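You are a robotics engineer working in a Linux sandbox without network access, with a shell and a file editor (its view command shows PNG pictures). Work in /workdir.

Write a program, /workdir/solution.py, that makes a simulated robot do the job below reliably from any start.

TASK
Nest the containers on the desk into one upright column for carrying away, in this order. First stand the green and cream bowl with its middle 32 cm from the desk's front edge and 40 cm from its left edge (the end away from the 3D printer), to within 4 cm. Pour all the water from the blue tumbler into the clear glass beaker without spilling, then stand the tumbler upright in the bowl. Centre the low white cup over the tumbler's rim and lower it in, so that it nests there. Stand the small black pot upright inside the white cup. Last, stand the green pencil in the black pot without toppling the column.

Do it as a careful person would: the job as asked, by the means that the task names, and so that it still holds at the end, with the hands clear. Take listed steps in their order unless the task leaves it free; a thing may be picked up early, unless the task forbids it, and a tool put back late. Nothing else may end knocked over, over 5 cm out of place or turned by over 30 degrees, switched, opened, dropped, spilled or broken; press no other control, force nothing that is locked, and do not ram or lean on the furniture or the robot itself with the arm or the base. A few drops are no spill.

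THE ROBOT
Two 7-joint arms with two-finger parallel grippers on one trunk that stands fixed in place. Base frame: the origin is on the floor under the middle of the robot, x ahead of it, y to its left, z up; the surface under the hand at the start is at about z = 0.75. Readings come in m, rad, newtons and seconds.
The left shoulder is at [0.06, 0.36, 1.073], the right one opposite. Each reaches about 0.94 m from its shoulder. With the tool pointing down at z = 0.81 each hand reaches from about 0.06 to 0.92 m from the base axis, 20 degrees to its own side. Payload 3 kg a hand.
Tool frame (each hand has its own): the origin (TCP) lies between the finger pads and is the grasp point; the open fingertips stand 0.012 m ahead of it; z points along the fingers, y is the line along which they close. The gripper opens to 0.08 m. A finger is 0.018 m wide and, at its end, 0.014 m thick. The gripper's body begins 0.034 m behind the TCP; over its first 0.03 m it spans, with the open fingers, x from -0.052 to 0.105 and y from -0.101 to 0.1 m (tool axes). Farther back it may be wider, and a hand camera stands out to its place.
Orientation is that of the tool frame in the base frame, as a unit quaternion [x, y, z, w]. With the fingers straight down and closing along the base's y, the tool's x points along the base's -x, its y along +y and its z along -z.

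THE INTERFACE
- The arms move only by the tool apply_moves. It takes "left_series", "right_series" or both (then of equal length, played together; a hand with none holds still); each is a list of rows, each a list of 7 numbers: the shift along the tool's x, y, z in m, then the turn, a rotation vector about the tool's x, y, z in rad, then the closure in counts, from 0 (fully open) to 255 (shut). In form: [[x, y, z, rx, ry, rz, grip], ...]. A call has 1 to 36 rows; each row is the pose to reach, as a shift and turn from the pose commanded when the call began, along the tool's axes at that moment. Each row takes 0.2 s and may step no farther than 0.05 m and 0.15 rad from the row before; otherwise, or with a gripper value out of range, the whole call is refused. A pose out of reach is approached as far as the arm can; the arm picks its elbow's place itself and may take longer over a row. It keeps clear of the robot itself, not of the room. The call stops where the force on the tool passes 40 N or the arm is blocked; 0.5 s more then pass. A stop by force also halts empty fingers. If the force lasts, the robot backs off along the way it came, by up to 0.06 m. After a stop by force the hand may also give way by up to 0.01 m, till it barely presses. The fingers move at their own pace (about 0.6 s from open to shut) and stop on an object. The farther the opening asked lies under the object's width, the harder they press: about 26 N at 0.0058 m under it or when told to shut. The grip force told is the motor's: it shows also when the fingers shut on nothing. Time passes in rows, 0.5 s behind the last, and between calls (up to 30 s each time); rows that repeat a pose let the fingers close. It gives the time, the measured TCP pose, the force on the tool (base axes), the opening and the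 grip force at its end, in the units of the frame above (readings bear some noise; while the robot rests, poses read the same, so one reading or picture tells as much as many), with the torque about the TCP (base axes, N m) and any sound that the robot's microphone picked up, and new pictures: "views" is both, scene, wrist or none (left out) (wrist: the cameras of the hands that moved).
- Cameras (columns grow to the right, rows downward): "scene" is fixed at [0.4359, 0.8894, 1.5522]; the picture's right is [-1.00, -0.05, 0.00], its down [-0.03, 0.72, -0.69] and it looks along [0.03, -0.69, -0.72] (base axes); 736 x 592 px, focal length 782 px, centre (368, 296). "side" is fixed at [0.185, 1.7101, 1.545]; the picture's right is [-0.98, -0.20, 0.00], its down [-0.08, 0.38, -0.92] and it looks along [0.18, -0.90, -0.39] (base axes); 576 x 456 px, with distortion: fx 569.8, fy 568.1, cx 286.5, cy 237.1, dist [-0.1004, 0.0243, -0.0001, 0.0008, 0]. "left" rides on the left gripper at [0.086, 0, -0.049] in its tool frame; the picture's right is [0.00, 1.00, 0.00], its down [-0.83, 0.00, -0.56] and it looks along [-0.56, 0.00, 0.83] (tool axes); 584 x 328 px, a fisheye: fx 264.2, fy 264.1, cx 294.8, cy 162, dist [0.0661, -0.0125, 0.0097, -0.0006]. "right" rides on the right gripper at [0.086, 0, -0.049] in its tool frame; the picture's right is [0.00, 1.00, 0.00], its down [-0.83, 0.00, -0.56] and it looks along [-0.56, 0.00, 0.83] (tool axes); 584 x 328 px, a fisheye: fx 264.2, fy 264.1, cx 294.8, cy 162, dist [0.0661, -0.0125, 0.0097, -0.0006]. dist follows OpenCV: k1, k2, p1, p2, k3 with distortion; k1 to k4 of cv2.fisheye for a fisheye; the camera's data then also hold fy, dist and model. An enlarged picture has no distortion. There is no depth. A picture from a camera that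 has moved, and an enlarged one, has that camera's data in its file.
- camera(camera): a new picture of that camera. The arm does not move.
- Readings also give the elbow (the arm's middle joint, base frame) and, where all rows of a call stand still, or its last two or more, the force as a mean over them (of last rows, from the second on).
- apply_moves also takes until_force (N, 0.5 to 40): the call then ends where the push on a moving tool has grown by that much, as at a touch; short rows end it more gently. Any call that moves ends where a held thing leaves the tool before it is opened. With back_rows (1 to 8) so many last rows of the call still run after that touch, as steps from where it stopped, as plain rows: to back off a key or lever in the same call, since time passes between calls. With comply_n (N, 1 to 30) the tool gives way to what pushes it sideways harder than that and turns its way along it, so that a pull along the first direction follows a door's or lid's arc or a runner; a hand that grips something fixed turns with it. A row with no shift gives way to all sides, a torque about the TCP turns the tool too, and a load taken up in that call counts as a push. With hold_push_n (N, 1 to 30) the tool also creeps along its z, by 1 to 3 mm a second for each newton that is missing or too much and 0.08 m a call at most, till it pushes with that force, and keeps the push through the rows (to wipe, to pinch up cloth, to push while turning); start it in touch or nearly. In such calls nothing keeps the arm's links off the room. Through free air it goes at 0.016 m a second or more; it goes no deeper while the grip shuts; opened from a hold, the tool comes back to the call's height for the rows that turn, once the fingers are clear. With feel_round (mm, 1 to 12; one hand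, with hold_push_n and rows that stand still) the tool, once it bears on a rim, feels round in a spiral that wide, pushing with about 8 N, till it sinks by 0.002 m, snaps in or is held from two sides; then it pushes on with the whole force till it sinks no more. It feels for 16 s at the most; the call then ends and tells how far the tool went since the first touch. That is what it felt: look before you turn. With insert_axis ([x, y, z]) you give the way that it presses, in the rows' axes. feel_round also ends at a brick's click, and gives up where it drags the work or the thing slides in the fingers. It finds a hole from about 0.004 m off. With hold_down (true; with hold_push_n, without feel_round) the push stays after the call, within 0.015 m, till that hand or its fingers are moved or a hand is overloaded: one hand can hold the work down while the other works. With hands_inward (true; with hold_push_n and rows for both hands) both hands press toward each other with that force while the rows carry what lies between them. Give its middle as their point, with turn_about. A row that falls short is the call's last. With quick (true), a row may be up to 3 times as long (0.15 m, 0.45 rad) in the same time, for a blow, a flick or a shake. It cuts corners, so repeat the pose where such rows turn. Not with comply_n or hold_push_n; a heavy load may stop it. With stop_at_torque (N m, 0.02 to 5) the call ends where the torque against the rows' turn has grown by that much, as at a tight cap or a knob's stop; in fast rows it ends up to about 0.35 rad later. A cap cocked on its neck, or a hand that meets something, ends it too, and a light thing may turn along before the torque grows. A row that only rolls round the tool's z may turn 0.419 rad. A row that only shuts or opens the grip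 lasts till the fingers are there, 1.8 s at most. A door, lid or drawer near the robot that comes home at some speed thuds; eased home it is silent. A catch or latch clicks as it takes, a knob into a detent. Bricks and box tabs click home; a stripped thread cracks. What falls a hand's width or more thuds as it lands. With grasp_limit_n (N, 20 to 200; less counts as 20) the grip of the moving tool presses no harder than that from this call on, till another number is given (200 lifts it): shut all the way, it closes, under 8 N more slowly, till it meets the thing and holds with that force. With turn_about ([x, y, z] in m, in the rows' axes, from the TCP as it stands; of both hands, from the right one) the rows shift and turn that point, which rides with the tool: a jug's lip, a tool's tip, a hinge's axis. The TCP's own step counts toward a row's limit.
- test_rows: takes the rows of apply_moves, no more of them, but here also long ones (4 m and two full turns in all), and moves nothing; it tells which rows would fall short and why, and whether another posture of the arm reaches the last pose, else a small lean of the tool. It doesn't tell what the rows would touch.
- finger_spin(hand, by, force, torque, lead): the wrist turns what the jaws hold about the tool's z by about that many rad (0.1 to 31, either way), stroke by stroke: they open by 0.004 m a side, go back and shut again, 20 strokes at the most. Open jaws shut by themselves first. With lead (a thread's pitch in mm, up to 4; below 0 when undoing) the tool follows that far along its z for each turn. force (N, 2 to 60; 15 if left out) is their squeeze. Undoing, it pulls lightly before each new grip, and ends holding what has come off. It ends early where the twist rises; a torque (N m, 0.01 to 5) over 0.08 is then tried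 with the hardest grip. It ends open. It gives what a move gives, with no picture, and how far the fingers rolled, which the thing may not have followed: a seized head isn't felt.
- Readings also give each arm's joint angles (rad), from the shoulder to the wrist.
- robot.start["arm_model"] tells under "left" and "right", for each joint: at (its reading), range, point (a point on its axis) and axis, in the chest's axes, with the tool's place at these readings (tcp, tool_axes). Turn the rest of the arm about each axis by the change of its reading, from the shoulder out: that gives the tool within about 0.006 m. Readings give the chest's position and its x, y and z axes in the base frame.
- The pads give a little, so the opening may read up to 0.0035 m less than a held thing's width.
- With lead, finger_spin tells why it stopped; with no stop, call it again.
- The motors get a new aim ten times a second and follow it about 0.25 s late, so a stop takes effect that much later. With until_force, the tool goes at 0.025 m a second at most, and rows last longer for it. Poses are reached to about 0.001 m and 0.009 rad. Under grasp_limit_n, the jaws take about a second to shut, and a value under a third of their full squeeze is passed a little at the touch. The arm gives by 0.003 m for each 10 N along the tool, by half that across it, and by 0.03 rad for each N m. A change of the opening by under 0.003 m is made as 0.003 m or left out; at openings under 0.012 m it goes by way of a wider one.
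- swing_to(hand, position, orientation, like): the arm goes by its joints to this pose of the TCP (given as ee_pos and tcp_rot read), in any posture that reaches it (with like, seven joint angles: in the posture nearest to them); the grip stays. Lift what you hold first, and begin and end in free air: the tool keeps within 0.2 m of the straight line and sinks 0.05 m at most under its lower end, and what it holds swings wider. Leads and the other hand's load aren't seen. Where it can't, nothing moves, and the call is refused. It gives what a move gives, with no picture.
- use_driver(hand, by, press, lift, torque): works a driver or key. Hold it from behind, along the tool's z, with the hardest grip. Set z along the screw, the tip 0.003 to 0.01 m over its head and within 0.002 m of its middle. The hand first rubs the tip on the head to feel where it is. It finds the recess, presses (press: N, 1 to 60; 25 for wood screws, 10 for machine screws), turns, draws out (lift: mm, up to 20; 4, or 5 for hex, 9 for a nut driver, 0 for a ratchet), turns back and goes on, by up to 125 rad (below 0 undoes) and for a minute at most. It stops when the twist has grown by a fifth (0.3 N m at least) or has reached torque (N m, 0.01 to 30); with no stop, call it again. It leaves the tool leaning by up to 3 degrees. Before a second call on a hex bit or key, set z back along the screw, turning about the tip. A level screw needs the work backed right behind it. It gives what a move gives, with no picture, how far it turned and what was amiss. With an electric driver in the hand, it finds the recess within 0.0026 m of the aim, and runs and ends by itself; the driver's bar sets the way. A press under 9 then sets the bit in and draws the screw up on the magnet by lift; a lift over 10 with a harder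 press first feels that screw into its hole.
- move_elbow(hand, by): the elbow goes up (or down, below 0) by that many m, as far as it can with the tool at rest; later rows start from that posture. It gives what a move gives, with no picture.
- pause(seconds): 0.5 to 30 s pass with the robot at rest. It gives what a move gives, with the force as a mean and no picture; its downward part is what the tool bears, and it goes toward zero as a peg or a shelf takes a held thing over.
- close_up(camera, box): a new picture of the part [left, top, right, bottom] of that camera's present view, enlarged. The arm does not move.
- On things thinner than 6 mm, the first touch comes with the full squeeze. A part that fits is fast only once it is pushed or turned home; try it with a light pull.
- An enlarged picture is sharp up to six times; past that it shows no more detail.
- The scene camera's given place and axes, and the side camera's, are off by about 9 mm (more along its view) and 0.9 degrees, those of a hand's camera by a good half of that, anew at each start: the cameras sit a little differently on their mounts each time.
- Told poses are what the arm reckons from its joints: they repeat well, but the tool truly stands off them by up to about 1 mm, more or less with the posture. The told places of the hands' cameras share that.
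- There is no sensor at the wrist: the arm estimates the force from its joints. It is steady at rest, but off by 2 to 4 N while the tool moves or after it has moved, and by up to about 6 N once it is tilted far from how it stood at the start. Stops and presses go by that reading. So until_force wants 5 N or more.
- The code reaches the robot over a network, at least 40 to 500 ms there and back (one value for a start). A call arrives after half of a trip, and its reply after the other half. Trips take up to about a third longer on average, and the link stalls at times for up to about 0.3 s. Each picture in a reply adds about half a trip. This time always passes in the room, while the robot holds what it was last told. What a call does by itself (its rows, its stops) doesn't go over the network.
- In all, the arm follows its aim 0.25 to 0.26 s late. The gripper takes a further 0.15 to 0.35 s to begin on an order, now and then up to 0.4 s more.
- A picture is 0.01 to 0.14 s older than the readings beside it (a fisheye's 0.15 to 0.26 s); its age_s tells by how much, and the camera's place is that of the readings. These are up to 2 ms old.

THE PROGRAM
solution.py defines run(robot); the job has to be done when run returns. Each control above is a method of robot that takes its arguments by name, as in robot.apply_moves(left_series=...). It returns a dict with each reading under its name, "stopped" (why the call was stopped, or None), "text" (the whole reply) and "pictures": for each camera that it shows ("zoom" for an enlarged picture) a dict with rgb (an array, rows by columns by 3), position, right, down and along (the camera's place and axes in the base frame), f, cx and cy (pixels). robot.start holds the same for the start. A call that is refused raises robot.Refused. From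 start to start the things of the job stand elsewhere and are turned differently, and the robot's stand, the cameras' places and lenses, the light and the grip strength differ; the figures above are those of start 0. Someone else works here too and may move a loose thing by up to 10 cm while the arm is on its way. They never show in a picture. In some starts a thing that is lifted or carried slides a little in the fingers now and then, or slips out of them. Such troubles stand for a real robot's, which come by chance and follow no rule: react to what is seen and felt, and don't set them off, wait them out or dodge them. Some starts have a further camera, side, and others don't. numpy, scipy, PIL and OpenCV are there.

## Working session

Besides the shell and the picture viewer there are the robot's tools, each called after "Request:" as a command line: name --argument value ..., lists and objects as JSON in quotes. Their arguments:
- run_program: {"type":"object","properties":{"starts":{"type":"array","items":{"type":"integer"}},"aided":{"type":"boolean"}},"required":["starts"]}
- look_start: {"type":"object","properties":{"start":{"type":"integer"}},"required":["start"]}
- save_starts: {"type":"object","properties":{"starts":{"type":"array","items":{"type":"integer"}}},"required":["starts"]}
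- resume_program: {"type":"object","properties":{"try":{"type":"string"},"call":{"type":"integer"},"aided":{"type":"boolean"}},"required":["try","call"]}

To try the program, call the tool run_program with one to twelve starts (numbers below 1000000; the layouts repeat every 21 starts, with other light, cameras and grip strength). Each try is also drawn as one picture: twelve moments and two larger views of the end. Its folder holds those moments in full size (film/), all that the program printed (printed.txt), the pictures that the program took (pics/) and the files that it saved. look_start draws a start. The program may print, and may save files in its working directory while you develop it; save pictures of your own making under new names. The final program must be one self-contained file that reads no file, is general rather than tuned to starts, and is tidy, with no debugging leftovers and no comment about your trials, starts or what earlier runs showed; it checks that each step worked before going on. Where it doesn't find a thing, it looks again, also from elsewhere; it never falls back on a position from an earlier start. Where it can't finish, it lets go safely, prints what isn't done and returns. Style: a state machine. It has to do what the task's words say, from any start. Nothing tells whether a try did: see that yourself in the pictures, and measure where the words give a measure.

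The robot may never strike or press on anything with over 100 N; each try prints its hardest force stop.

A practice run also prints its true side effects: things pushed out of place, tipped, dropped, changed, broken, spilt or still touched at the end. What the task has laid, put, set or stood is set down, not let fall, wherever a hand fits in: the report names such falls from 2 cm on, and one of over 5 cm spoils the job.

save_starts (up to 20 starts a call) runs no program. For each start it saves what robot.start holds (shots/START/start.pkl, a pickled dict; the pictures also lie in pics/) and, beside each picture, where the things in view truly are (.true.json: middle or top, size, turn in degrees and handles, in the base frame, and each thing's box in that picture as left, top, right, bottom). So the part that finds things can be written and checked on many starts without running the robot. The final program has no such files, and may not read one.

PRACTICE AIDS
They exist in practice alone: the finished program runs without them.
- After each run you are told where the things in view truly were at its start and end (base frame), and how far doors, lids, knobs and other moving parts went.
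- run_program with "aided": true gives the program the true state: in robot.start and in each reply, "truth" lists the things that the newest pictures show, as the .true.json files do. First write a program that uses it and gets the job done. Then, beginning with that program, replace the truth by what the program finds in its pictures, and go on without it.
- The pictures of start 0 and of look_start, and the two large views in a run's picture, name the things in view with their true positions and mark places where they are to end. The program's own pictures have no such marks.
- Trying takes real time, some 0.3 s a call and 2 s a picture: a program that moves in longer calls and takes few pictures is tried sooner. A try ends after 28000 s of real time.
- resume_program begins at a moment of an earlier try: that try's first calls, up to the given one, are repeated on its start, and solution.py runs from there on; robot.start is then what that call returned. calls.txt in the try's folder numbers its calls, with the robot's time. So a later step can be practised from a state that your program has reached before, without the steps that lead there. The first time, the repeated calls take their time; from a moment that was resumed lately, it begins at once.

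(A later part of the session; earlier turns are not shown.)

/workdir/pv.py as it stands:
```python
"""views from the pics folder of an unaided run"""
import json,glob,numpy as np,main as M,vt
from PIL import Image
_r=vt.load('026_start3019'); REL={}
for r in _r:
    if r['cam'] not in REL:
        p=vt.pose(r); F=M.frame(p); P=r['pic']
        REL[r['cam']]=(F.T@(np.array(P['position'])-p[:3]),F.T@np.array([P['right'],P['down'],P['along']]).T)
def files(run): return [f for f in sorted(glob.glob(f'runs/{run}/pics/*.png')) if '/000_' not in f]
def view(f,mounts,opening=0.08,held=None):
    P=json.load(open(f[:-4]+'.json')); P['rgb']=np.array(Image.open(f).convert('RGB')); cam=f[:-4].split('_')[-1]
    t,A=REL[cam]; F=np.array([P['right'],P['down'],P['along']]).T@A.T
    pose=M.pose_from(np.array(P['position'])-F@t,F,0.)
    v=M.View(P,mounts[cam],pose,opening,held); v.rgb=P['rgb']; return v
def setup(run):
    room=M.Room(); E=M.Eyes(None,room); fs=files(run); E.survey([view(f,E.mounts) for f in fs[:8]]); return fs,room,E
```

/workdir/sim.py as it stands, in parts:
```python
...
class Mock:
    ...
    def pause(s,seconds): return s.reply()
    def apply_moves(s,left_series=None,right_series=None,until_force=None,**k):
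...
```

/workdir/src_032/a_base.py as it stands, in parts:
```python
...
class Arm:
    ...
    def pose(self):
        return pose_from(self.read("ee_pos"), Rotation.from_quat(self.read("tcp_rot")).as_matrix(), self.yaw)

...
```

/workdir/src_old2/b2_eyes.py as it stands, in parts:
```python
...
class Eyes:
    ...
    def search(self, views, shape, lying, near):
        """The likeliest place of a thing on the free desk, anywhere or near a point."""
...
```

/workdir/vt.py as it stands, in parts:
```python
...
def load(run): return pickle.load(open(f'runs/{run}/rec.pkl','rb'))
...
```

```bash
cd /workdir && sed -n 128,152p runs/033_start6020/calls.txt | tr '\n' ';'; python - <<'E'
import pv,numpy as np,main as M
fs=pv.files('033_start6020'); mounts={'left':np.zeros(6),'right':np.zeros(6)}
for f in fs[-14:]:
    v=pv.view(f,mounts); print(f[-14:],v.pose[:3].round(3),np.degrees(v.pose[3:]).round())
E
sed -n 1,376p src/a_base.py
```

```text
128 274.9 s camera;129 276.2 s apply_moves;130 278.4 s apply_moves;131 278.5 s camera;132 280.4 s apply_moves;133 280.5 s camera;134 282.2 s apply_moves;135 282.4 s camera;136 287.9 s apply_moves;137 288.0 s camera;138 290.1 s apply_moves;139 293.6 s apply_moves;140 295.2 s apply_moves;141 298.4 s apply_moves;142 300.2 s apply_moves;143 303.3 s apply_moves;144 303.4 s camera;145 306.3 s apply_moves;146 306.4 s camera;147 308.7 s pause;148 309.9 s apply_moves;149 315.9 s apply_moves;150 318.8 s apply_moves;151 321.4 s apply_moves;152 321.5 s camera;/158_right.png [ 0.637 -0.195  0.765] [ 72. -35.  -0.]
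/160_right.png [ 0.637 -0.195  0.765] [ 72. -35.   0.]
/162_right.png [ 0.637 -0.195  0.785] [ 72. -35.   0.]
/164_right.png [ 0.715 -0.009  0.979] [75. 55.  0.]
/172_right.png [ 0.684 -0.038  1.03 ] [50. -0.  0.]
/174_right.png [ 0.667 -0.     1.03 ] [ 0. -0. -0.]
s/181_left.png [0.509 0.179 1.11 ] [ -0. -20.   0.]
s/183_left.png [0.6   0.198 1.101] [-0. -0.  0.]
s/186_left.png [0.598 0.18  1.1  ] [-90. -20.   0.]
s/188_left.png [0.559 0.14  1.101] [-175.  -14.   -0.]
/193_right.png [ 0.51  -0.011  1.111] [  0. -20.  -1.]
/195_right.png [ 0.6   -0.03   1.099] [-0. -0.  0.]
/197_right.png [ 0.6  -0.01  1.1 ] [ 90. -20.   0.]
/199_right.png [0.56  0.03  1.101] [175. -14.  -0.]
"""Nest the containers on the desk into one column: bowl, tumbler, cup, pot, pencil.

Both hand cameras survey the desk and are calibrated on what they see.  A state machine then
works through the job.  Each step looks at its thing again from close by, plans a clear way,
checks the grip and checks the result.

A tool pose is [x, y, z, yaw, pitch, roll] in the base frame.  With all angles zero the fingers
point down and the camera is on the robot's side.  Yaw is about the vertical and is not wrapped,
so that it tells how far the wrist is wound.  Pitch tips the fingers away from the camera's side.
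"""
from collections import Counter
from contextlib import suppress
from copy import copy
from dataclasses import dataclass
from enum import Enum, auto

import cv2
import numpy as np
from scipy import ndimage
from scipy.spatial.transform import Rotation

UP = np.array([0.0, 0.0, 1.0])
DESK_Z = 0.75
BOWL_SPOT = (0.32, -0.40)
BOWL_LEEWAY = 0.032


class Setback(Exception):
    """A step did not work out; the state machine recovers and tries again."""


# --------------------------------------------------------------------------------------------
# Geometry

def unit(v):
    v = np.asarray(v, float)
    return v / np.maximum(np.linalg.norm(v, axis=-1, keepdims=True), 1e-12)


def dot(a, b):
    return np.sum(a * b, axis=-1)


def heading(angle):
    return np.stack([np.cos(angle), np.sin(angle), np.zeros_like(angle, float)], -1)


def leaning(tilt, bearing):
    """Directions that lean from the vertical by `tilt`, toward the heading `bearing`."""
    return np.sin(tilt)[:, None] * heading(bearing) + np.outer(np.cos(tilt), UP)


def turn(axis, angle):
    """Rotation matrices about one unit axis, for any array of angles."""
    k = np.cross(np.eye(3), axis)
    angle = np.asarray(angle, float)[..., None, None]
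    return np.eye(3) + np.sin(angle) * k + (1 - np.cos(angle)) * (k @ k)


def frame(pose):
    """The tool's axes (columns) at one or many poses."""
    pose = np.asarray(pose, float)
    x, y, z = np.eye(3)
    return turn(z, pose[..., 3]) @ turn(y, np.pi - pose[..., 4]) @ turn(x, pose[..., 5])


def tilt_of(up):
    """The pitch and roll at which the direction `up`, given in tool axes, is vertical."""
    return np.arcsin(np.clip(-up[0], -1, 1)), np.arctan2(-up[1], -up[2])


def pose_from(position, axes, near_yaw):
    pitch, roll = tilt_of(axes[2])
    rest = axes @ frame([0, 0, 0, 0, pitch, roll]).T
    yaw = np.arctan2(rest[1, 0], rest[0, 0])
    return np.array([*position, near_yaw + (yaw - near_yaw + np.pi) % (2 * np.pi) - np.pi, pitch, roll])


def shifted(pose, shift):
    """The pose(s) moved by a shift in base axes."""
    shift = np.asarray(shift, float)
    return pose + np.concatenate([shift, np.zeros_like(shift)], -1)


def raised(pose, height):
    return shifted(pose, np.multiply.outer(height, UP))


def carried(pose, spheres):
    """Spheres [x, y, z, radius] given in tool axes, as they lie at the pose(s)."""
    centres = pose[..., None, :3] + spheres[:, :3] @ np.swapaxes(frame(pose), -1, -2)
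    return np.concatenate([centres, np.broadcast_to(spheres[:, 3:], centres.shape[:-1] + (1,))], -1)


def pose_grid(*columns):
    """Every combination of the given values, one array for each column."""
    return [grid.ravel() for grid in np.meshgrid(*columns, indexing="ij")]


def as_spheres(points):
    """Each point as a set of one sphere of no size."""
    return np.concatenate([points, np.zeros_like(points[..., :1])], -1)[..., None, :]


def side_axes(axis):
    """Two unit vectors square to the axis and to each other."""
    first = unit(np.cross(axis, [0.48, 0.6, 0.64]))
    return first, np.cross(axis, first)


# --------------------------------------------------------------------------------------------
# The things and the room

# A tone weighs the logarithms of red, green and blue so that it drops by 1 or more at a thing's edge.
WHITE = (3.5, 0, 0)
BLUE = (-8, 4, 4)
NOT_BLUE = (8, -4, -4)
GREEN_OVER_RED = (-4, 4, 0)
GREEN_OVER_BLUE = (0, 4, -4)
LIT_GREEN = (-1.5, 3.5, 0)
PALE_BLUE = (0, 0, 3.3)
BLACK = (-2.2, -2.2, -2.2)
GLASS = (2.7, 2.7, 2.7)
LIGHTER_OR_DARKER = (2.2, 2.2, 2.2)


@dataclass(frozen=True)
class Shape:
    """A thing as a blunt cone, which shows its tone between the heights `seen` and within the
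    radius `mouth` of its opening.
    The next thing of the column rests in it at the height `floor`."""
    name: str
    height: float
    foot_radius: float
    rim_radius: float
    tone: tuple
    seen: tuple
    floor: float = 0.0
    mouth: float = 0.0

    def radius_at(self, height):
        return self.foot_radius + (self.rim_radius - self.foot_radius) * height / self.height


BOWL = Shape("bowl", 0.065, 0.056, 0.0777, WHITE, (0.061, 0.065), floor=0.004)
TUMBLER = Shape("tumbler", 0.095, 0.032, 0.0362, BLUE, (0, 0.0945), floor=0.049)
BEAKER = Shape("beaker", 0.095, 0.034, 0.035, GLASS, (0, 0.095), mouth=0.033)
CUP = Shape("cup", 0.045, 0.028, 0.033, WHITE, (0, 0.0442), floor=0.004)
POT = Shape("pot", 0.058, 0.018, 0.018, BLACK, (0, 0.058), floor=0.004, mouth=0.0148)
PENCIL = Shape("pencil", 0.127, 0.0036, 0.0036, LIT_GREEN, (0.001, 0.126))
BOTTLE = Shape("spray bottle", 0.114, 0.0155, 0.0155, PALE_BLUE, (0, 0.075))
TOWER = Shape("printed tower", 0.247, 0.024, 0.024, BLACK, (0, 0.247))
WATER = Shape("water", 0.001, 0.0295, 0.0295, NOT_BLUE, (0, 0.001))
CONTAINERS = (TUMBLER, CUP, POT)
COLUMN = (BOWL, *CONTAINERS, PENCIL)


@dataclass(frozen=True, eq=False)
class Thing:
    """A shape at a place: `foot` is the middle of its bottom, `axis` points to its top."""
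    shape: Shape
    foot: np.ndarray
    axis: np.ndarray

    @property
    def top(self):
        return self.foot + self.shape.height * self.axis

    @property
    def middle(self):
        return (self.foot + self.top) / 2

    @property
    def upright(self):
        return self.axis[..., 2] > 0.97

    @property
    def vertical(self):
        return np.abs(self.axis[..., 2]) > 0.97

    @property
    def stands(self):
        return self.axis[..., 2] > 0.5

    @property
    def fallen(self):
        return self.shape in CONTAINERS and not self.upright

    @property
    def tone(self):
        """A pot that lies on the desk mirrors the lamps, and may be lighter than the desk."""
        lies = np.all(self.axis[..., 2] < 0.2) and np.all(self.middle[..., 2] < DESK_Z + 0.04)
        return LIGHTER_OR_DARKER if self.shape is POT and lies else self.shape.tone

    def moved(self, shift, rotation=np.eye(3), about=np.zeros(3)):
        return Thing(self.shape, about + rotation @ (self.foot - about) + shift, rotation @ self.axis)

    def reversed(self):
        return Thing(self.shape, self.top, -self.axis)

    def in_tool(self, pose):
        axes = frame(pose)
        return self.moved(-axes.T @ pose[:3], axes.T)

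    def in_base(self, pose):
        return self.moved(pose[:3], frame(pose))

    def distance_to(self, other):
        """How far the end that moved most is from where it is on `other`."""
        return np.linalg.norm([self.foot - other.foot, self.top - other.top], axis=-1).max(0)

    def spheres(self, count=None):
        """Points on the thing's surface, as spheres of no size."""
        a, b = side_axes(self.axis)
        angle = np.linspace(0, 2 * np.pi, count or (16 if self.shape is BOWL else 10), endpoint=False)[:, None]
        ring = np.cos(angle) * a + np.sin(angle) * b
        points = [self.foot[None]]
        for height in np.linspace(0, self.shape.height, 4):
            points.append(self.foot + height * self.axis + self.shape.radius_at(height) * ring)
        return np.pad(np.concatenate(points), ((0, 0), (0, 1)))


# Space to keep out of, as (x range, y range, z range) from the desk's front left corner.
KEEP_OUT = np.array([
    [(0.10, 0.48), (-1.25, -0.767), (0.0, 0.075)],    # printer base and bed
    [(0.26, 0.46), (-1.25, -0.757), (0.0, 0.215)],    # gantry, motor and leads
    [(0.19, 0.30), (-1.25, -0.825), (0.0, 0.24)],     # print head
    [(0.26, 0.36), (-1.25, -0.758), (0.0, 0.70)],     # printer frame
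    [(0.17, 0.45), (-1.25, -0.80), (0.42, 0.75)],     # spool
    [(0.51, 0.62), (-0.81, -0.70), (0.0, 0.07)],      # power supply
    [(0.465, 0.62), (-0.245, -0.155), (0.0, 0.02)],   # small parts along the wall
    [(0.503, 0.537), (-0.097, -0.063), (0.0, 0.247)],  # printed tower
    [(0.69, 0.90), (-1.50, 1.00), (0.0, 1.50)],       # wall
    [(0.52, 0.70), (-1.25, 0.00), (0.46, 1.00)],      # bins on the wall
    [(-0.16, 0.70), (0.08, 1.00), (0.0, 0.025)],      # next desk
    [(0.14, 0.56), (0.16, 0.60), (0.0, 0.205)],       # carton on it
])
DESK_SIZE = np.array([0.60, 0.76])
TOWER_SPOT = (0.52, -0.08)


class Room:
    """Where things are.  Every obstacle is an upright prism with a rounded-rectangle plan."""

    def __init__(self):
        self.corner = None
        self.desk_axes = np.eye(3)
        self.things = {}
        self.stacked = []
        self.last_seen = {}

    def on_desk(self, x, y):
        """The base-frame point that lies x behind the front edge and -y from the left edge."""
        return self.corner + np.multiply.outer(x, self.desk_axes[:, 0]) + np.multiply.outer(y, self.desk_axes[:, 1])

    def within_desk(self, points, margin=0.0):
        local = (points - self.corner) @ self.desk_axes
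        return ((local[..., 0] > margin) & (local[..., 0] < DESK_SIZE[0] - margin)
                & (local[..., 1] < -margin) & (local[..., 1] > margin - DESK_SIZE[1]))

    def note(self, thing):
        """Put in a thing's new place.  What stands in the bowl goes with the bowl."""
        for shape in self.stacked[1:] if thing.shape is BOWL else ():
            self.things[shape] = self.things[shape].moved(thing.foot - self.things[BOWL].foot)
        self.things[thing.shape] = thing
        self.last_seen[thing.shape] = thing.middle

    def over_bowl(self, thing):
        return BOWL in self.things and np.linalg.norm((thing.middle - self.things[BOWL].foot)[:2]) < BOWL.rim_radius

    def bowl_is_placed(self):
        return BOWL in self.things and np.linalg.norm(self.things[BOWL].foot - self.on_desk(*BOWL_SPOT)) < BOWL_LEEWAY

    def seat(self, shape):
        """Where the foot of a thing comes to rest in the column."""
        under = self.things[COLUMN[COLUMN.index(shape) - 1]]
        return under.foot + under.shape.floor * under.axis

    def prisms(self, skip):
        """Rows of [x, y, cos, sin, half length, half width, corner radius, bottom, top]."""
        rows = []
        for (x0, x1), (y0, y1), (z0, z1) in KEEP_OUT:
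            centre = self.on_desk((x0 + x1) / 2, (y0 + y1) / 2)
            rows.append([*centre[:2], *self.desk_axes[:2, 0], (x1 - x0) / 2, (y1 - y0) / 2, 0,
                         DESK_Z + z0, DESK_Z + z1])
        for shape, thing in self.things.items():
            if shape not in skip:
                level = np.hypot(*thing.axis[:2])
                along = thing.axis[:2] / level if level > 1e-6 else (1, 0)
                top = max(thing.foot[2], thing.top[2]) + level * shape.rim_radius
                rows.append([*thing.middle[:2], *along, level * shape.height / 2, 0, shape.rim_radius, DESK_Z, top])
        return np.array(rows)

    def plan_distance(self, spheres, skip):
        prisms = self.prisms(skip)
        x, y, cos, sin, length, width, radius = prisms[:, :7].T
        dx, dy = spheres[..., 0:1] - x, spheres[..., 1:2] - y
        along = np.maximum(np.abs(dx * cos + dy * sin) - length, 0)
        across = np.maximum(np.abs(dy * cos - dx * sin) - width, 0)
        return np.maximum(np.hypot(along, across) - radius, 0), prisms[:, 7], prisms[:, 8]

    def gap(self, spheres, skip=()):
        """The least distance from each set of spheres to any obstacle (not the desk top)."""
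        level, bottom, top = self.plan_distance(spheres, skip)
        z = spheres[..., 2:3]
        upright = np.maximum(np.maximum(z - top, bottom - z), 0)
        return (np.hypot(level, upright).min(-1) - spheres[..., 3]).min(-1)

    def lift_needed(self, spheres, margin, skip=()):
        """How far each set of spheres has to rise to pass over everything by the margin."""
        level, bottom, top = self.plan_distance(spheres, skip)
        reach = (spheres[..., 3] + margin[..., None])[..., None]
        over = top + np.sqrt(np.maximum(reach ** 2 - level ** 2, 0)) - spheres[..., 2:3]
        return np.where((level < reach) & (bottom <= DESK_Z), over, -np.inf).max((-1, -2))


def height_over_desk(spheres):
    return (spheres[..., 2] - spheres[..., 3]).min(-1) - DESK_Z


# --------------------------------------------------------------------------------------------
# The arms

FULL_OPENING = 0.08
EMPTY_GRIP = 0.0012
SHUT = 255
FINGER_TIP = 0.012
FINGER_HALF_WIDTH = 0.009

HAND = np.array(
    [(x, y, -0.044, 0.0105) for x in (-0.011, 0.011) for y in np.linspace(-0.091, 0.091, 11)]
    + [(0, y, z, 0.028) for z in (-0.068, -0.095) for y in np.linspace(-0.078, 0.078, 7)]
    + [(-0.037, 0, z, 0.022) for z in (-0.06, -0.074)]
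    + [(0.094, 0, -0.066, 0.021), (0.068, 0, -0.08, 0.012), (0.046, 0, -0.09, 0.012)]
    + [(-0.018, y, -0.132, 0.036) for y in (-0.06, 0.06)]
    + [(0, 0, z, 0.049) for z in (-0.135, -0.16, -0.19, -0.22, -0.25)])


def fingers(opening):
    half = opening / 2
    one = np.array([(-0.003, half + 0.007, 0.005, 0.008), (0.003, half + 0.007, 0.005, 0.008),
                    (0, half + 0.009, -0.008, 0.011), (0, half + 0.017, -0.023, 0.012)])
    return np.concatenate([one, one * [1, -1, 1, 1]])


class Link:
    """Passes calls to the robot and keeps its newest readings."""

    def __init__(self, robot):
        self.robot = robot
        self.readings = dict(robot.start)

    def call(self, name, **arguments):
        try:
            reply = getattr(self.robot, name)(**arguments)
        except self.robot.Refused as refusal:
            raise Setback(f"the robot refused {name}: {refusal}") from refusal
        self.readings.update(reply)
        return reply


@dataclass(frozen=True)
class Pace:
    """The longest step and turn of one row, and over how many rows the speed builds up."""
    step: float
    angle: float
    ramp: int


FREE = Pace(0.038, 0.125, 2)
CARRY = Pace(0.022, 0.09, 2)
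BRIMFUL = Pace(0.016, 0.06, 3)
CREEP = Pace(0.008, 0.04, 1)
POURING = Pace(0.004, 0.028, 2)
```

```bash
cd /workdir && python - <<'E'
import pv,numpy as np,main as M,glob,os
mounts={'left':np.zeros(6),'right':np.zeros(6)}
for d in sorted(glob.glob('runs/03[23]_*')):
    fs=pv.files(os.path.basename(d)); s=''
    for f in fs[-3:]:
        v=pv.view(f,mounts); side=1 if 'left' in f else -1
        s+=f" {'L' if side>0 else 'R'} {v.pose[:2].round(3)} {np.degrees(v.pose[3]):4.0f} r={np.hypot(v.pose[0]-.06,v.pose[1]-.36*side):.3f}"
    print(d[-8:],s)
E
cat sim.py | head -80; cat drop.py; cat shim.py
```

```text
tart6006  L [0.639 0.138]  -50 r=0.620 L [0.618 0.1  ]   -0 r=0.616 L [0.637 0.062]   50 r=0.650
tart6007  R [ 0.643 -0.036]   50 r=0.667 R [0.625 0.003]    0 r=0.671 R [0.642 0.04 ]  -50 r=0.707
tart6008  L [0.6 0.1]  -50 r=0.600 L [0.582 0.063]   -0 r=0.601 L [0.6   0.024]   50 r=0.636
tart6009  L [0.585 0.141]  -50 r=0.569 L [0.567 0.103]    0 r=0.568 L [0.584 0.064]   50 r=0.602
tart6010  R [ 0.636 -0.038]   50 r=0.660 R [ 0.62  -0.001]    0 r=0.665 R [0.636 0.038]  -50 r=0.700
tart6011  L [0.599 0.088]  -50 r=0.604 L [0.582 0.048]   -0 r=0.609 L [0.6  0.01]   50 r=0.644
tart6012  R [0.684 0.008]   50 r=0.724 R [0.666 0.045]    0 r=0.729 R [0.683 0.084]  -50 r=0.765
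tart6013  R [ 0.645 -0.037]   50 r=0.669 R [0.626 0.002]    0 r=0.672 R [0.645 0.039]  -50 r=0.708
tart6014  L [0.687 0.139]  -50 r=0.665 L [0.67 0.1 ]   -0 r=0.664 L [0.689 0.061]   50 r=0.696
tart6015  L [0.69  0.141]  -50 r=0.667 L [0.672 0.103]   -0 r=0.664 L [0.691 0.064]   50 r=0.697
tart6016  L [0.593 0.096]  -50 r=0.595 L [0.576 0.055]    0 r=0.600 L [0.596 0.018]   50 r=0.636
tart6017  L [0.639 0.133]  -50 r=0.622 L [0.623 0.095]   -0 r=0.622 L [0.641 0.057]   50 r=0.655
rt312456  R [0.682 0.008]   50 r=0.722 R [0.665 0.046]    0 r=0.729 R [0.682 0.084]  -50 r=0.764
tart6018  L [0.637 0.139]  -50 r=0.618 L [0.618 0.1  ]   -0 r=0.616 L [0.639 0.062]   50 r=0.651
tart6019  L [0.586 0.095]  -50 r=0.589 L [0.569 0.056]    0 r=0.593 L [0.588 0.018]   50 r=0.629
tart6020  R [ 0.6  -0.03]   -0 r=0.632 R [ 0.6  -0.01]   90 r=0.643 R [0.56 0.03]  175 r=0.634
tart6021  L [0.595 0.14 ]  -50 r=0.578 L [0.577 0.101]   -0 r=0.578 L [0.595 0.062]   50 r=0.612
tart6022  R [ 0.643 -0.035]   50 r=0.667 R [0.625 0.005]    0 r=0.672 R [0.643 0.042]  -50 r=0.708
tart6023  L [0.644 0.095]  -50 r=0.641 L [0.628 0.056]   -0 r=0.644 L [0.646 0.018]   50 r=0.678
tart6024  R [ 0.52 -0.04]    0 r=0.560 R [ 0.52 -0.02]   90 r=0.572 R [0.479 0.02 ]  175 r=0.566
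tart6025  R [ 0.689 -0.043]   50 r=0.705 R [ 0.67  -0.005]    0 r=0.705 R [0.687 0.033]  -50 r=0.740
tart6026  R [0.679 0.062]   50 r=0.749 R [0.663 0.1  ]    0 r=0.759 R [0.668 0.125]  -30 r=0.778
art77123  L [0.637 0.137]  -50 r=0.619 L [0.619 0.098]   -0 r=0.618 L [0.638 0.06 ]   50 r=0.651
rt845210  L [0.602 0.101]  -50 r=0.601 L [0.584 0.064]    0 r=0.602 L [0.602 0.026]   50 r=0.637
"""offline kinematic mock to test planner"""
import sys,pickle,json,time,numpy as np, main as M, shim
from scipy.spatial.transform import Rotation as Rot
def load(s):
    d=pickle.load(open(f'shots/{s}/start.pkl','rb')); T={}
    for c in ['scene','left','right','side']:
        for t in json.load(open(f'shots/{s}/pics/000_{c}.true.json'))['things']: T.setdefault(t['name']+('_top' if 'top' in t else ''),t)
    d['truth']=list(T.values()); return d,T
class Mock:
    class Refused(Exception): pass
    def __init__(s,k,jit=None):
        s.start,s.T=load(k); s.L=dict(s.start); s.job=None; s.minslack=9; s.rows=0
        if jit: jit(s.T)
    def reply(s): return {**s.L,'truth':[dict(t) for t in s.T.values()],'pictures':{},'stopped':None,'text':''}
    def camera(s,camera): return s.reply()
    def move_elbow(s,hand,by): return s.reply()
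    def pause(s,seconds): return s.reply()
    def apply_moves(s,left_series=None,right_series=None,until_force=None,**k):
        h='left' if left_series else 'right'; rows=np.array(left_series or right_series); a=s.job.arms[h=='right']
        assert len(rows)<=36; st=np.diff(np.vstack([np.zeros(7),rows]),axis=0); assert np.linalg.norm(st[:,:3],axis=1).max()<0.05
        Rs=Rot.from_rotvec(np.vstack([np.zeros(3),rows[:,3:6]])); assert (Rs[:-1].inv()*Rs[1:]).magnitude().max()<0.15
        p=np.array(s.L[h+'_ee_pos']); R=Rot.from_quat(s.L[h+'_tcp_rot']).as_matrix(); q=np.array(s.L[h+'_joint angles'])[None]
        for r in rows:
            P=p+R@r[:3]; Q=R@Rot.from_rotvec(r[3:6]).as_matrix()
            for _ in range(2): q,e=a.step_toward(q,P[None],Q[None])
            s.minslack=min(s.minslack,(q-a.low).min(),(a.high-q).min(),q[0,3]-0.47)
        s.L[h+'_ee_pos']=P.tolist(); s.L[h+'_tcp_rot']=Rot.from_matrix(Q).as_quat().tolist(); s.L[h+'_joint angles']=q[0].tolist(); s.L['clock']=round(s.L['clock']+0.2*len(rows)+0.8,1)
        g=rows[-1,6]
        if g<255: s.L[h+'_width']=round(0.08*(1-g/255),4)
        else:
            n=min(shim.NAMES,key=lambda n: np.linalg.norm(np.array(s.T[n]['centre'])-P)-(0.06 if n=='bowl' else 0) if n in s.T else 9) if not a.held else [n for n,v in shim.NAMES.items() if getattr(M,v) is a.held.shape][0]
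            s.L[h+'_width']=0.0035 if n=='bowl' else round(2*getattr(M,shim.NAMES[n]).rim_radius-0.001,4)
            if a.held:
                c=P+Q@a.held.middle
                s.T[n]={**s.T[n],'centre':c.round(4).tolist()}
        return s.reply()
def go(k,verbose=False,jit=None):
    import io,contextlib
    m=Mock(k,jit); rec=shim.Rec(m); M.Eyes=shim.truth_eyes(M,rec); job=M.Job(rec); rec.job=m.job=job
    t=time.time(); f=io.StringIO()
    with contextlib.redirect_stdout(sys.stdout if verbose else f): job.run()
    o=f.getvalue()
    gr=[l.split()[3][0]+l.split('ypr=')[1].split(']')[0].replace('.0','').replace(' ','')+']' for l in o.split('\n') if 'set_opening' in l or 'pour' in l and 'n=0' in l]
    print(k,'t',m.L['clock'],'cpu',round(time.time()-t),'slack',round(m.minslack,2),' '.join(gr),set(l.strip() for l in o.split('\n') if 'setback' in l))
    return job
if __name__=='__main__':
    a=sys.argv[1:]
    for k in (range(21) if not a else map(int,a)): go(k,len(a)==1)
"""practice hook: let things fall near the bowl and record pictures"""
import os,numpy as np,dataclasses,shim
def start_no(): return int(os.getcwd().split('start')[-1])
def true_pose(M,rec,name,top):
    t=rec.truth[name]; c=np.array(t['centre']); sh=getattr(M,shim.NAMES[name])
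    ax=M.unit(c-np.array(rec.truth[top]['top'])) if top in rec.truth else M.UP
    return M.Thing(sh,c-ax*sh.height/2,ax)
def sabotage(M,job,plan):
    """plan: shape -> radius from the bowl's middle at which the fingers let go (once)"""
    for arm in job.arms:
        def wrap(arm=arm,rows=arm.rows,go=arm.go):
            def new_rows(poses):
                out=rows(poses)
                if arm.held and arm.held.shape in plan and M.BOWL in job.room.things and np.ptp(poses[:,:2],axis=0).max()>0.02:
                    mid=poses[:,:3]+M.frame(poses)@arm.held.middle
                    d=np.linalg.norm((mid-job.room.things[M.BOWL].foot)[:,:2],axis=1)
                    hit=np.flatnonzero(d<plan[arm.held.shape])
                    if len(hit):
                        c=int(255*np.clip(1-(arm.width+0.008)/0.08,0,1))
                        for r in out[max(hit[0],1):]: r[6]=c
                        print('      DROP',arm.held.shape.name,'r',d[hit[0]].round(3),'foot z',(mid[hit[0],2]-arm.held.shape.height/2-.75).round(3))
                        del plan[arm.held.shape]; arm.dropped=True
                return out
            def new_go(*a,**k):
                go(*a,**k)
                if getattr(arm,'dropped',False):
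                    arm.dropped=False; arm.set_opening(0); raise M.Setback('let fall')
            arm.rows=new_rows; arm.go=new_go
        wrap()
R=[0.13,0.115,0.10,0.09,0.08,0.065]
def collect(M,job,rec):
    n=start_no(); plan={M.CUP:R[n%6],M.POT:R[(n+3)%6]}; sabotage(M,job,plan)
    def run():
        st=job.survey()
        while st!=M.State.POUR: st={M.State.PLACE_BOWL:job.place_bowl,M.State.MAKE_ROOM:job.make_room}[st]()
        job.pour(); job.stack(M.TUMBLER)
        for sh,name,top in((M.CUP,'desiccant cup','silica cup_top'),(M.POT,'printed pot','tool stand_top')):
            try: job.stack(sh); print('not dropped')
            except M.Setback as e: print('setback',e)
            job.recover(); k=len(rec.rec)
            for arm in job.arms:
                job.clear_for(arm); job.rise(arm); arm.aim_opening(0.08)
                for pose in M.SURVEY_POSES if arm.side=='left' else M.SURVEY_POSES*[1,-1,1,-1,1,1]+[0,M.SURVEY_MIRROR,0,0,0,0]:
                    arm.go(pose,M.FREE); job.eyes.look(arm)
            t=true_pose(M,rec,name,top); b=np.array(rec.truth['bowl']['centre']); tu=rec.truth['water tumbler']
            print('LANDED',sh.name,'pics',k,'middle',t.middle,'axis',t.axis.round(2),'tilt',rec.truth[name]['tilt'],'r',np.linalg.norm((t.middle-b)[:2]).round(3),'| tumbler off',((np.array(tu['centre'])-b)[:2]*1000).round(),'tilt',tu['tilt'])
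            job.room.things[dataclasses.replace(sh,name='fallen '+sh.name)]=t
            for yaw,side in((0,0.09),(0,-0.09),(-1.2,0),(1.2,0)):
                try:
                    p=np.array([*(t.middle[:2]-(0.03*M.heading(yaw)+side*M.heading(yaw+np.pi/2))[:2]),0.90,yaw,0,0])
                    job.travel(arm,[p],M.FREE); job.eyes.look(arm)
                except M.Setback as e: print('no look',e)
            for r in rec.rec[k:]: r['fallen']=r.get('fallen',{})|{sh.name:(t.foot,t.axis)}
            if sh is M.CUP:
                job.room.note(M.Thing(M.CUP,job.room.seat(M.CUP),M.UP)); job.room.stacked.append(M.CUP)
    job.run=run
PLANS={}
def recover(M,job,rec):
    n=start_no(); k=n%6
    plan=[{M.POT:0.088},{M.POT:0.082},{M.CUP:0.085},{M.POT:0.066},{M.CUP:0.062},{M.POT:0.092}][k]
    sabotage(M,job,dict(plan))
def tilt(M,job,rec):
    n=start_no(); top,wait=[(104,15),(118,0),(132,0)][(n-21)//21]
    M.POUR_TILTS=np.radians(np.append(np.linspace(0,104,19),np.linspace(104,top,5)[1:] if top>104 else []))
    call=job.link.call
    def c(name,**k):
        if name=='pause' and k['seconds']==2.5: k['seconds']+=wait
        return call(name,**k)
    job.link.call=c
    def run():
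        st=job.survey()
        while st!=M.State.POUR: st={M.State.PLACE_BOWL:job.place_bowl,M.State.MAKE_ROOM:job.make_room}[st]()
        job.pour(); job.stack(M.TUMBLER)
    job.run=run
def slid(M,job,rec):
    """practice: the tumbler ends up ~19 mm lower in the fingers after the k-th grip check"""
    n=start_no()
    if n<220: return
    st={'k':0,'done':False}; when=[1,2,1,3][n%4]
    chk=job.check_grip
    def g(arm):
        if arm.held.shape is M.TUMBLER and not st['done']:
            st['k']+=1
            foot=arm.held.in_base(arm.pose).foot
            if st['k']>=when and foot[2]<0.775 and job.room.within_desk(foot,0.03) and st['k']>1 or (when==1 and st['k']==1):
                st['done']=True; p=arm.pose; w=arm.width
                arm.glide(M.raised(p,0.75-foot[2]-0.001),M.CREEP,until_force=7); low=arm.pose
                arm.set_opening(w+0.007); arm.go(M.raised(low,[0.018,0.012,0.015,0.018][n%4]),M.CREEP); arm.set_opening(0); arm.go(p,M.CREEP)
                print('      HOOK slid at check',st['k'])
        return chk(arm)
    job.check_grip=g
def pencil(M,job,rec):
    """practice: start%1000 in 300-399: the fingers ease for a moment on the way, so that the pencil swings;
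    400-499: the first aim is 23 mm off the pot"""
    n=start_no(); st={'done':False}
    if 300<=n%1000<400:
        for arm in job.arms:
            def wrap(arm=arm,go=arm.go):
                def new_go(way,*a,**k):
                    way=np.atleast_2d(way)
                    if arm.held and arm.held.shape is M.PENCIL and len(way)>20 and not st['done']:
                        st['done']=True
                        # push the far end of the pencil against the desk to turn it the way it would swing, then lift
                        p=arm.pose; s=np.sign(p[4]); ang=np.radians([5,9,13][n%3]); print('      SWING',np.degrees(ang))
                        t=arm.as_taken.pose
                        q=t.copy(); q[4]+=s*ang*0
                        go(M.raised(t,0.0),M.CREEP)
                        arm.set_opening(0.02)
                        q=t.copy(); q[4]+=s*ang
                        q[:3]+=0.005*(M.frame(t)[:,2]-M.frame(q)[:,2]); q[2]=max(q[2],0.7507+M.tip_depth(q[4]))
                        go(q,M.CREEP); arm.set_opening(0)
                        go(M.raised(q,0.05),M.CREEP); go(M.raised(t,0.05),M.CREEP)
                        way=way.copy(); way[:,2]=np.maximum(way[:,2],t[2]+0.05)
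                    go(way,*a,**k)
                arm.go=new_go
            wrap()
    if 400<=n%1000<500:
        put=job.put
        def new_put(arm,foot,over=()):
            if arm.held.shape is M.PENCIL and not st['done']:
                st['done']=True; off=0.0235*M.heading(n*1.3); print('      MISAIM',off)
                left=put(arm,lambda: foot()+off,over); return left.moved(-off)
            return put(arm,foot,over)
        job.put=new_put
"""dev shim: records calls, logs truth, optionally replaces Eyes by the truth"""
import sys,pickle,time,shutil,numpy as np
from scipy.spatial.transform import Rotation as Rot
np.set_printoptions(precision=4,suppress=True,linewidth=200)
NAMES={'bowl':'BOWL','water tumbler':'TUMBLER','lab beaker':'BEAKER','desiccant cup':'CUP','printed pot':'POT','pencil':'PENCIL','spray bottle':'BOTTLE'}
class Rec:
    def __init__(s,robot):
        s.r=robot; s.start=robot.start; s.Refused=robot.Refused; s.truth={}; s.rec=[]; s.L=dict(robot.start); s.n=0; s.job=None; s.note(robot.start); s.seen=dict(s.truth); s.tag=''
    def note(s,r):
        for t in r.get('truth') or []:
            s.truth[t['name']+('_top' if 'top' in t else '')]=t
    def __getattr__(s,name):
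        f=getattr(s.r,name)
        def g(**k):
            r=f(**k); s.n+=1; s.note(r); s.L.update({a:b for a,b in r.items() if a not in('pictures','truth')})
            fr=sys._getframe(1); st=[]
            while fr and len(st)<12:
                if 'main' in fr.f_code.co_filename: st.append(fr.f_code.co_name)
                fr=fr.f_back
            st=[x for x in st if x not in('call','play','glide','go','run','<lambda>')]
            J=s.job
            for c,p in (r.get('pictures') or {}).items():
                s.rec.append(dict(n=s.n,cam=k.get('camera'),kind=c,pic=p,L={a:b for a,b in s.L.items() if a not in('arm_model','text','pictures','truth')},truth={a:b for a,b in s.truth.items() if a in NAMES or a=='black desk top_top'},stack=st,
                    held={a.side:(a.held.shape.name,a.held.foot,a.held.axis) for a in J.arms if a.held} if J else {},stacked=[x.name for x in J.room.stacked] if J else []))
            if name in('apply_moves','pause'):
                h='left' if 'left_series' in k else 'right'
                if name=='pause' and J: h=next((a.side for a in J.arms if a.held),'left')
                msg=f"    #{s.n} t={s.L['clock']} {'<'.join(st[:3])} {h[0]} n={len(k.get(h+'_series',[]))} p={np.round(s.L[h+'_ee_pos'],3).tolist()} w={s.L[h+'_width']}"
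                if J:
                    a=J.arms[h=='right']; msg+=f" ypr={np.degrees(a.pose[3:]).round().tolist()} q={np.round(s.L[h+'_joint angles'],1).tolist()}"
                    if a.held:
                        nm=[n for n,v in NAMES.items() if v.lower()==a.held.shape.name][0]
                        if nm in s.truth:
                            t=s.truth[nm]; R=Rot.from_quat(s.L[h+'_tcp_rot']).as_matrix()
                            msg+=f" heldErr={((R.T@(np.array(t['centre'])-s.L[h+'_ee_pos'])-a.held.middle)*1000).round().tolist()} tilt={t['tilt']}"
                print(msg)
                for l in r['text'].split('\n'):
                    if any(w in l for w in('stopped','reach','sound','heard','short','thud','clear of')): print('      !!',l[:170])
                for n in NAMES:
                    if n in s.truth:
                        c=np.array(s.truth[n]['centre']); held=J and any(a.held and a.held.shape.name==NAMES[n].lower() for a in J.arms)
                        if n in s.seen and not held and np.linalg.norm(c-s.seen[n]['centre'])>0.0025: print('      ** MOVED',n,s.seen[n]['centre'],'->',c.tolist(),'tilt',s.truth[n].get('tilt'))
                        s.seen[n]=s.truth[n]
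            return r
        return g
def true_thing(M,name,t):
    sh=getattr(M,NAMES[name]); c=np.array(t['centre'])
    if name=='pencil' and c[2]<0.76: ax=-M.heading(np.radians(t['yaw']))
    elif name=='spray bottle': return M.Thing(sh,np.array([c[0],c[1],0.75]),M.UP)
    else: ax=M.UP
    return M.Thing(sh,c-ax*sh.height/2,ax)
def report(M,rec,job,tag):
    o=[]
    for n,v in NAMES.items():
        sh=getattr(M,v); t=job.room.things.get(sh)
        if t is None: o.append(sh.name[:3]+' -')
        elif n in rec.truth: o.append(f"{sh.name[:3]} {((t.middle-true_thing(M,n,rec.truth[n]).middle)*1000).round().astype(int).tolist()}".replace(', ',','))
        else: o.append(f"{sh.name[:3]}@{t.middle.round(3).tolist()}".replace(', ',','))
    print('      eyes',tag,' '.join(o))
def spy(M,rec,job):
    def wrap(obj,name,after):
        f=getattr(obj,name)
        def g(*a,**k):
            r=f(*a,**k); after(r,*a); return r
        setattr(obj,name,g)
    E=job.eyes
    def sv(r,v):
        report(M,rec,job,'survey')
        print('      corner',job.room.corner, (job.room.corner-np.array(rec.truth['black desk top_top']['top'])-[-.3,.38,0]).round(4) if 'black desk top_top' in rec.truth else '', 'stacked',[s.name for s in job.room.stacked])
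    def rf(r,v,focus=None):
        x=''
        if focus and focus in job.room.things:
            sc=E.screened([v],focus,focus in job.room.stacked); t=job.room.things[focus]; x=f"{focus.name} m={M.merit(sc,t):.2f} iv={M.in_view(sc,t):.2f}"
        report(M,rec,job,'pic%d '%(len(rec.rec)-1)+x+' |')
    wrap(E,'survey',sv); wrap(E,'refresh',rf)
    wrap(M,'as_slid',lambda r,v: print('      slide',round(r.distance_to(v.held[0])*1000,1)))
    wrap(M,'as_swung',lambda r,v,t: print('      swung',round(r.distance_to(v.held[0])*1000,1),M.paint_end(t).round(1),M.paint_end(v).round(1)))
    def sp(r,v):
        t=job.room.things.get(M.PENCIL); x=''
        if t is not None:
            d=job.room.things[M.POT].foot+.75*.058*M.UP-t.foot; x=f"m={M.paint_over_pot(E.screened(v,M.PENCIL,True),t):.2f} off={np.linalg.norm(d-d[2]/t.axis[2]*t.axis)*1000:.1f} lean={np.degrees(np.arccos(t.axis[2])):.0f} true tilt={rec.truth['pencil']['tilt']}"
        report(M,rec,job,f'standing pencil in={M.PENCIL in job.room.stacked} {x} |')
    wrap(E,'seek_standing_pencil',sp)
    wrap(E,'seek_in_column',lambda r,v,s,k=None: print('      in column?',s.name,r))
def run(robot,hook=None):
    out=sys.stdout; sys.stdout=open('log.txt','w',buffering=1)
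    shutil.copy('/workdir/main.py','main_used.py'); sys.path.insert(0,'/workdir'); import main as M
    rec=Rec(robot)
    t=time.time(); c=time.process_time()
    try:
        job=M.Job(rec); rec.job=job
        spy(M,rec,job)
        if hook: hook(M,job,rec)
        job.run()
        print('stacked',len(job.room.stacked),file=out)
    except Exception:
        import traceback; traceback.print_exc(file=sys.stdout); print('EXC',file=out)
    finally:
        print('real',round(time.time()-t),'cpu',round(time.process_time()-c))
        pickle.dump(rec.rec,open('rec.pkl','wb'))
```

```bash
cd /workdir && cat > solution.py <<'E'
def run(robot):
    r = robot.pause(seconds=0.5)
    print(r["text"][:900])
    print(robot.start.get("arm_model", {}).get("right", {}).get("range"))
    print(robot.apply_moves(right_series=[[0,0,-0.02*i,0,0,0,0] for i in (1,2,3,3)])["text"][:1200])
E
```

```text
(no output)
```

Request:
resume_program --try "033_start6020" --call 146

```text
start 6020: the program ran to its end; ended at 309 s after 2 calls; force stops 0; side effects: none; picture: runs/036_start6020/film.png
truly, at the start (base frame, m): bowl middle [0.813, -0.104, 0.783], turned -173.0 degrees; black desk top top [0.7, 0.02, 0.75], turned -90.0 degrees; water tumbler middle [0.425, -0.05, 0.798], turned 86.0 degrees; lab beaker middle [0.76, 0.334, 0.797], turned 152.0 degrees; bowl top [0.813, -0.104, 0.754], turned -173.0 degrees; desiccant cup middle [0.727, -0.29, 0.773], turned -105.0 degrees; printed pot middle [0.493, -0.292, 0.779], turned -5.0 degrees; silica cup top [0.727, -0.29, 0.754], turned -105.0 degrees; pencil middle [0.627, -0.224, 0.754], turned -108.0 degrees; tool stand top [0.493, -0.292, 0.754], turned -5.0 degrees; print head lead middle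 [0.666, -0.409, 1.046]; filament middle [0.656, -0.574, 1.144]; print head middle [0.638, -0.478, 0.925], slid to 0.0 (shut 0.0, open 0.17); printer gantry middle [0.69, -0.508, 0.941], slid to -0.0 (shut 0.0, open 0.2); gantry end stop middle [0.713, -0.374, 0.886], slid to -0.0 (shut 0.0, open 0.002); spray button middle [0.628, -0.29, 0.858], slid to -0.0 (shut 0.0, open 0.004)
truly, at the end (base frame, m): bowl middle [0.717, 0.001, 0.783], turned -171.0 degrees; black desk top top [0.7, 0.02, 0.75], turned -90.0 degrees; water tumbler middle [0.72, 0.003, 0.802], turned 44.0 degrees; lab beaker middle [0.76, 0.334, 0.797], turned 152.0 degrees; bowl top [0.717, 0.001, 0.754], turned -171.0 degrees; desiccant cup middle [0.72, 0.003, 0.833], turned -43.0 degrees; printed pot middle [0.722, 0.002, 0.843], turned -5.0 degrees; silica cup top [0.721, 0.003, 0.814], turned -43.0 degrees; pencil middle [0.714, -0.009, 0.877], turned 71.0 degrees; tool stand top [0.722, 0.002, 0.818], turned -5.0 degrees; spray button middle [0.628, -0.29, 0.858], slid to -0.0 (shut 0.0, open 0.004); rubber foot middle [0.96, -0.193, 1.242], turned -90.0 degrees; spray bottle middle [0.628, -0.29, 0.798], turned -142.0 degrees; parts bin middle [1.013, -0.055, 1.262], turned -90.0 degrees; print head lead middle [0.666, -0.409, 1.046]; sticky note middle [0.462, -0.184, 0.754], its own corners [[0.421, -0.15, 0.753], [0.427, -0.225, 0.753], [0.502, -0.219, 0.754], [0.496, -0.144, 0.754]], 100% lying open
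truly, parts that move: print head slides from 0 (shut) to 170 (open) mm: 0 at the start, 0 to 0 on the way, 0 at the end; printer gantry slides from 0 (shut) to 200 (open) mm: -0 at the start, -0 to -0 on the way, -0 at the end; gantry end stop slides from 0 (shut) to 2 (open) mm: -0 at the start, -0 to -0 on the way, -0 at the end; spray button slides from 0 (shut) to 4 (open) mm: -0 at the start, -0 to -0 on the way, -0 at the end; right box flap turns from 0 (shut) to 255 (open) degrees: 246 at the start, 246 to 246 on the way, 246 at the end; printer power switch turns from -12 (shut) to 12 (open) degrees: -12 at the start, -12 to -12 on the way, -12 at the end
clock: 307.6
left_ee_pos: [0.2403, 0.6201, 1.1706]
left_tcp_rot: [-0.249, 0.969, 0.001, -0.001]
left_force: [-1.2, -1.6, 0.4]
left_mean force: [-1.17, -1.38, 0.44]
left_torque: [0.29, -0.13, 0.24]
left_width: 0.0547
left_grip_force: 0.1
left_joint angles: [-0.778, -0.787, -0.136, 2.505, -0.099, 1.422, -0.358]
left_elbow: [-0.066, 0.251, 1.354]
right_ee_pos: [0.6671, -0.0002, 1.0304]
right_tcp_rot: [-0.003, 1.0, 0.002, -0.002]
right_force: [0.8, -3.6, 0.0]
right_mean force: [0.77, -3.6, 0.02]
right_torque: [0.45, 0.14, -0.14]
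right_width: 0.0797
right_grip_force: 0.1
right_joint angles: [2.859, -1.033, -1.784, 1.36, -0.995, 1.501, 0.99]
right_elbow: [0.352, -0.3607, 1.22]
chest position: [-0.0001, 0.0, 1.073]
chest axes: [[1.0, 0.0, 0.0], [0.0, 1.0, 0.0], [0.0, 0.0, 1.0]]
[[-2.86234, 2.86234], [-1.72788, 1.72788], [-2.86234, 2.86234], [0.10472, 3.03687], [-2.86234, 2.86234], [-0.57596, 3.12414], [-3.64774, 2.07694]]
clock: 308.6
left_ee_pos: [0.2405, 0.62, 1.1705]
left_tcp_rot: [-0.249, 0.969, 0.0, -0.002]
left_force: [-1.2, -0.2, 0.2]
left_torque: [0.11, -0.15, 0.14]
left_width: 0.0547
left_grip_force: 0.2
left_joint angles: [-0.778, -0.787, -0.136, 2.505, -0.099, 1.422, -0.358]
left_elbow: [-0.066, 0.251, 1.354]
right_ee_pos: [0.6674, -0.0008, 1.0619]
right_tcp_rot: [-0.003, 1.0, 0.002, -0.002]
right_force: [-0.4, -1.9, 0.9]
right_torque: [0.27, 0.09, -0.02]
right_width: 0.0797
right_grip_force: 0.1
right_joint angles: [2.859, -1.129, -1.616, 1.297, -1.129, 1.646, 1.014]
right_elbow: [0.3589, -0.361, 1.205]
right hand out of reach, approached as far as the arm can: row 2 (row 2: joint 1 at its end (1 is at the shoulder); short by 0.007 m and 0.0 rad)
right joints allow a turn about the tool's z of: [1.047, -4.538]
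chest position: [0.0001, 0.0, 1.073]
chest axes: [[1.0, 0.0, -0.0002], [0.0, 1.0, 0.0], [0.0002, 0.0, 1.0]]
```

```bash
cd /workdir && cp solution_032.py solution.py; python -c "
import pickle;d=pickle.load(open('shots/0/start.pkl','rb'));print(d['arm_model']['right']['range'])"
```

```text
[[-2.86234, 2.86234], [-1.72788, 1.72788], [-2.86234, 2.86234], [0.10472, 3.03687], [-2.86234, 2.86234], [-0.57596, 3.12414], [-3.64774, 2.07694]]
```

```bash
cd /workdir && python - <<'E'
import glob,re,numpy as np
rows=[]
for f in sorted(glob.glob('runs/0[123]*/log.txt')):
    best=None
    for l in open(f):
        m=re.search(r'q=(\[.*?\])',l)
        if m:
            q=eval(m.group(1)); s=max(abs(q[0]),abs(q[2]))
            if best is None or s>best[0]: best=(s,l.strip()[:190])
    if best: rows.append((best[0],f[5:-8],best[1]))
print(len(rows),np.round(np.percentile([r[0] for r in rows],[10,50,75,90,95,100]),1))
for r in sorted(rows)[::-1][:14]: print(r[1],r[2])
E
grep -rn "move_elbow" src_old*/ | head
```

```text
122 [1.1 1.4 2.5 2.6 2.7 2.9]
029_start413 #146 t=309.4 let_go<recover r n=6 p=[0.686, -0.036, 1.089] w=0.0801 ypr=[50.0, 0.0, 0.0] q=[2.9, -0.9, -1.9, 1.3, -0.9, 1.5, 0.0]
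028_start413 #143 t=307.1 travel<inspect r n=12 p=[0.688, -0.034, 1.031] w=0.0801 ypr=[75.0, 55.0, -1.0] q=[2.9, -0.9, -2.0, 1.4, -0.8, 1.4, 0.0]
021_start203 #138 t=333.1 travel<inspect r n=17 p=[0.628, 0.004, 1.001] w=0.0246 ypr=[75.0, 55.0, -0.0] q=[2.9, -0.8, -2.0, 1.6, -0.7, 1.3, 1.0]
015_start35 #127 t=319.1 travel<inspect r n=16 p=[0.628, 0.005, 1.0] w=0.0244 ypr=[75.0, 55.0, -0.0] q=[2.9, -0.8, -2.0, 1.6, -0.8, 1.3, 1.0]
013_start14 #132 t=311.7 travel<inspect r n=17 p=[0.627, 0.004, 1.001] w=0.0245 ypr=[75.0, 55.0, 0.0] q=[2.9, -0.8, -2.0, 1.6, -0.7, 1.2, 1.0]
027_start400 #86 t=200.1 park<clear_for<survey l n=35 p=[0.24, 0.62, 1.17] w=0.0794 ypr=[-175.0, -14.0, -0.0] q=[-2.7, 1.4, 2.4, 2.4, -0.8, 2.0, 0.5]
015_start28 #108 t=259.0 park<clear_for<approach l n=15 p=[0.238, 0.62, 1.169] w=0.0544 ypr=[-0.0, -0.0, -0.0] q=[-2.7, 1.4, 2.4, 2.4, -0.8, 1.9, 0.5]
014_start22 #151 t=326.0 park<clear_for<survey l n=35 p=[0.241, 0.62, 1.169] w=0.0801 ypr=[-175.0, -14.0, -0.0] q=[-2.7, 1.4, 2.4, 2.4, -0.8, 2.0, 0.5]
030_start305 #119 t=272.1 park<clear_for<survey l n=35 p=[0.239, 0.62, 1.171] w=0.0799 ypr=[-175.0, -14.0, -0.0] q=[-2.6, 1.4, 2.4, 2.4, -0.8, 2.0, 0.5]
029_start409 #137 t=320.4 tip<pour l n=25 p=[0.666, 0.349, 0.907] w=0.0706 ypr=[-75.0, 27.0, 0.0] q=[-2.6, -0.8, 2.2, 2.0, 1.7, 1.6, -2.4] heldErr=[-1.0, 0.0, -1.0] tilt=104
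027_start415 #118 t=247.2 park<clear_for<approach l n=15 p=[0.241, 0.62, 1.172] w=0.0553 ypr=[-0.0, 0.0, 0.0] q=[-2.6, 1.5, 2.4, 2.4, -0.8, 2.0, 0.5]
027_start404 #296 t=611.5 rise<survey r n=17 p=[0.328, -0.12, 1.171] w=0.0339 ypr=[-29.0, -0.0, 0.0] q=[-1.7, 0.8, 2.6, 2.4, -0.4, 1.4, 1.1]
027_start310 #118 t=268.6 park<clear_for<approach l n=15 p=[0.238, 0.62, 1.169] w=0.0552 ypr=[0.0, -0.0, -0.0] q=[-2.6, 1.5, 2.4, 2.4, -0.8, 2.0, 0.5]
027_start305 #149 t=331.7 park<clear_for<survey l n=35 p=[0.239, 0.62, 1.169] w=0.0799 ypr=[-175.0, -14.0, -0.0] q=[-2.6, 1.4, 2.4, 2.4, -0.8, 2.0, 0.5]
```

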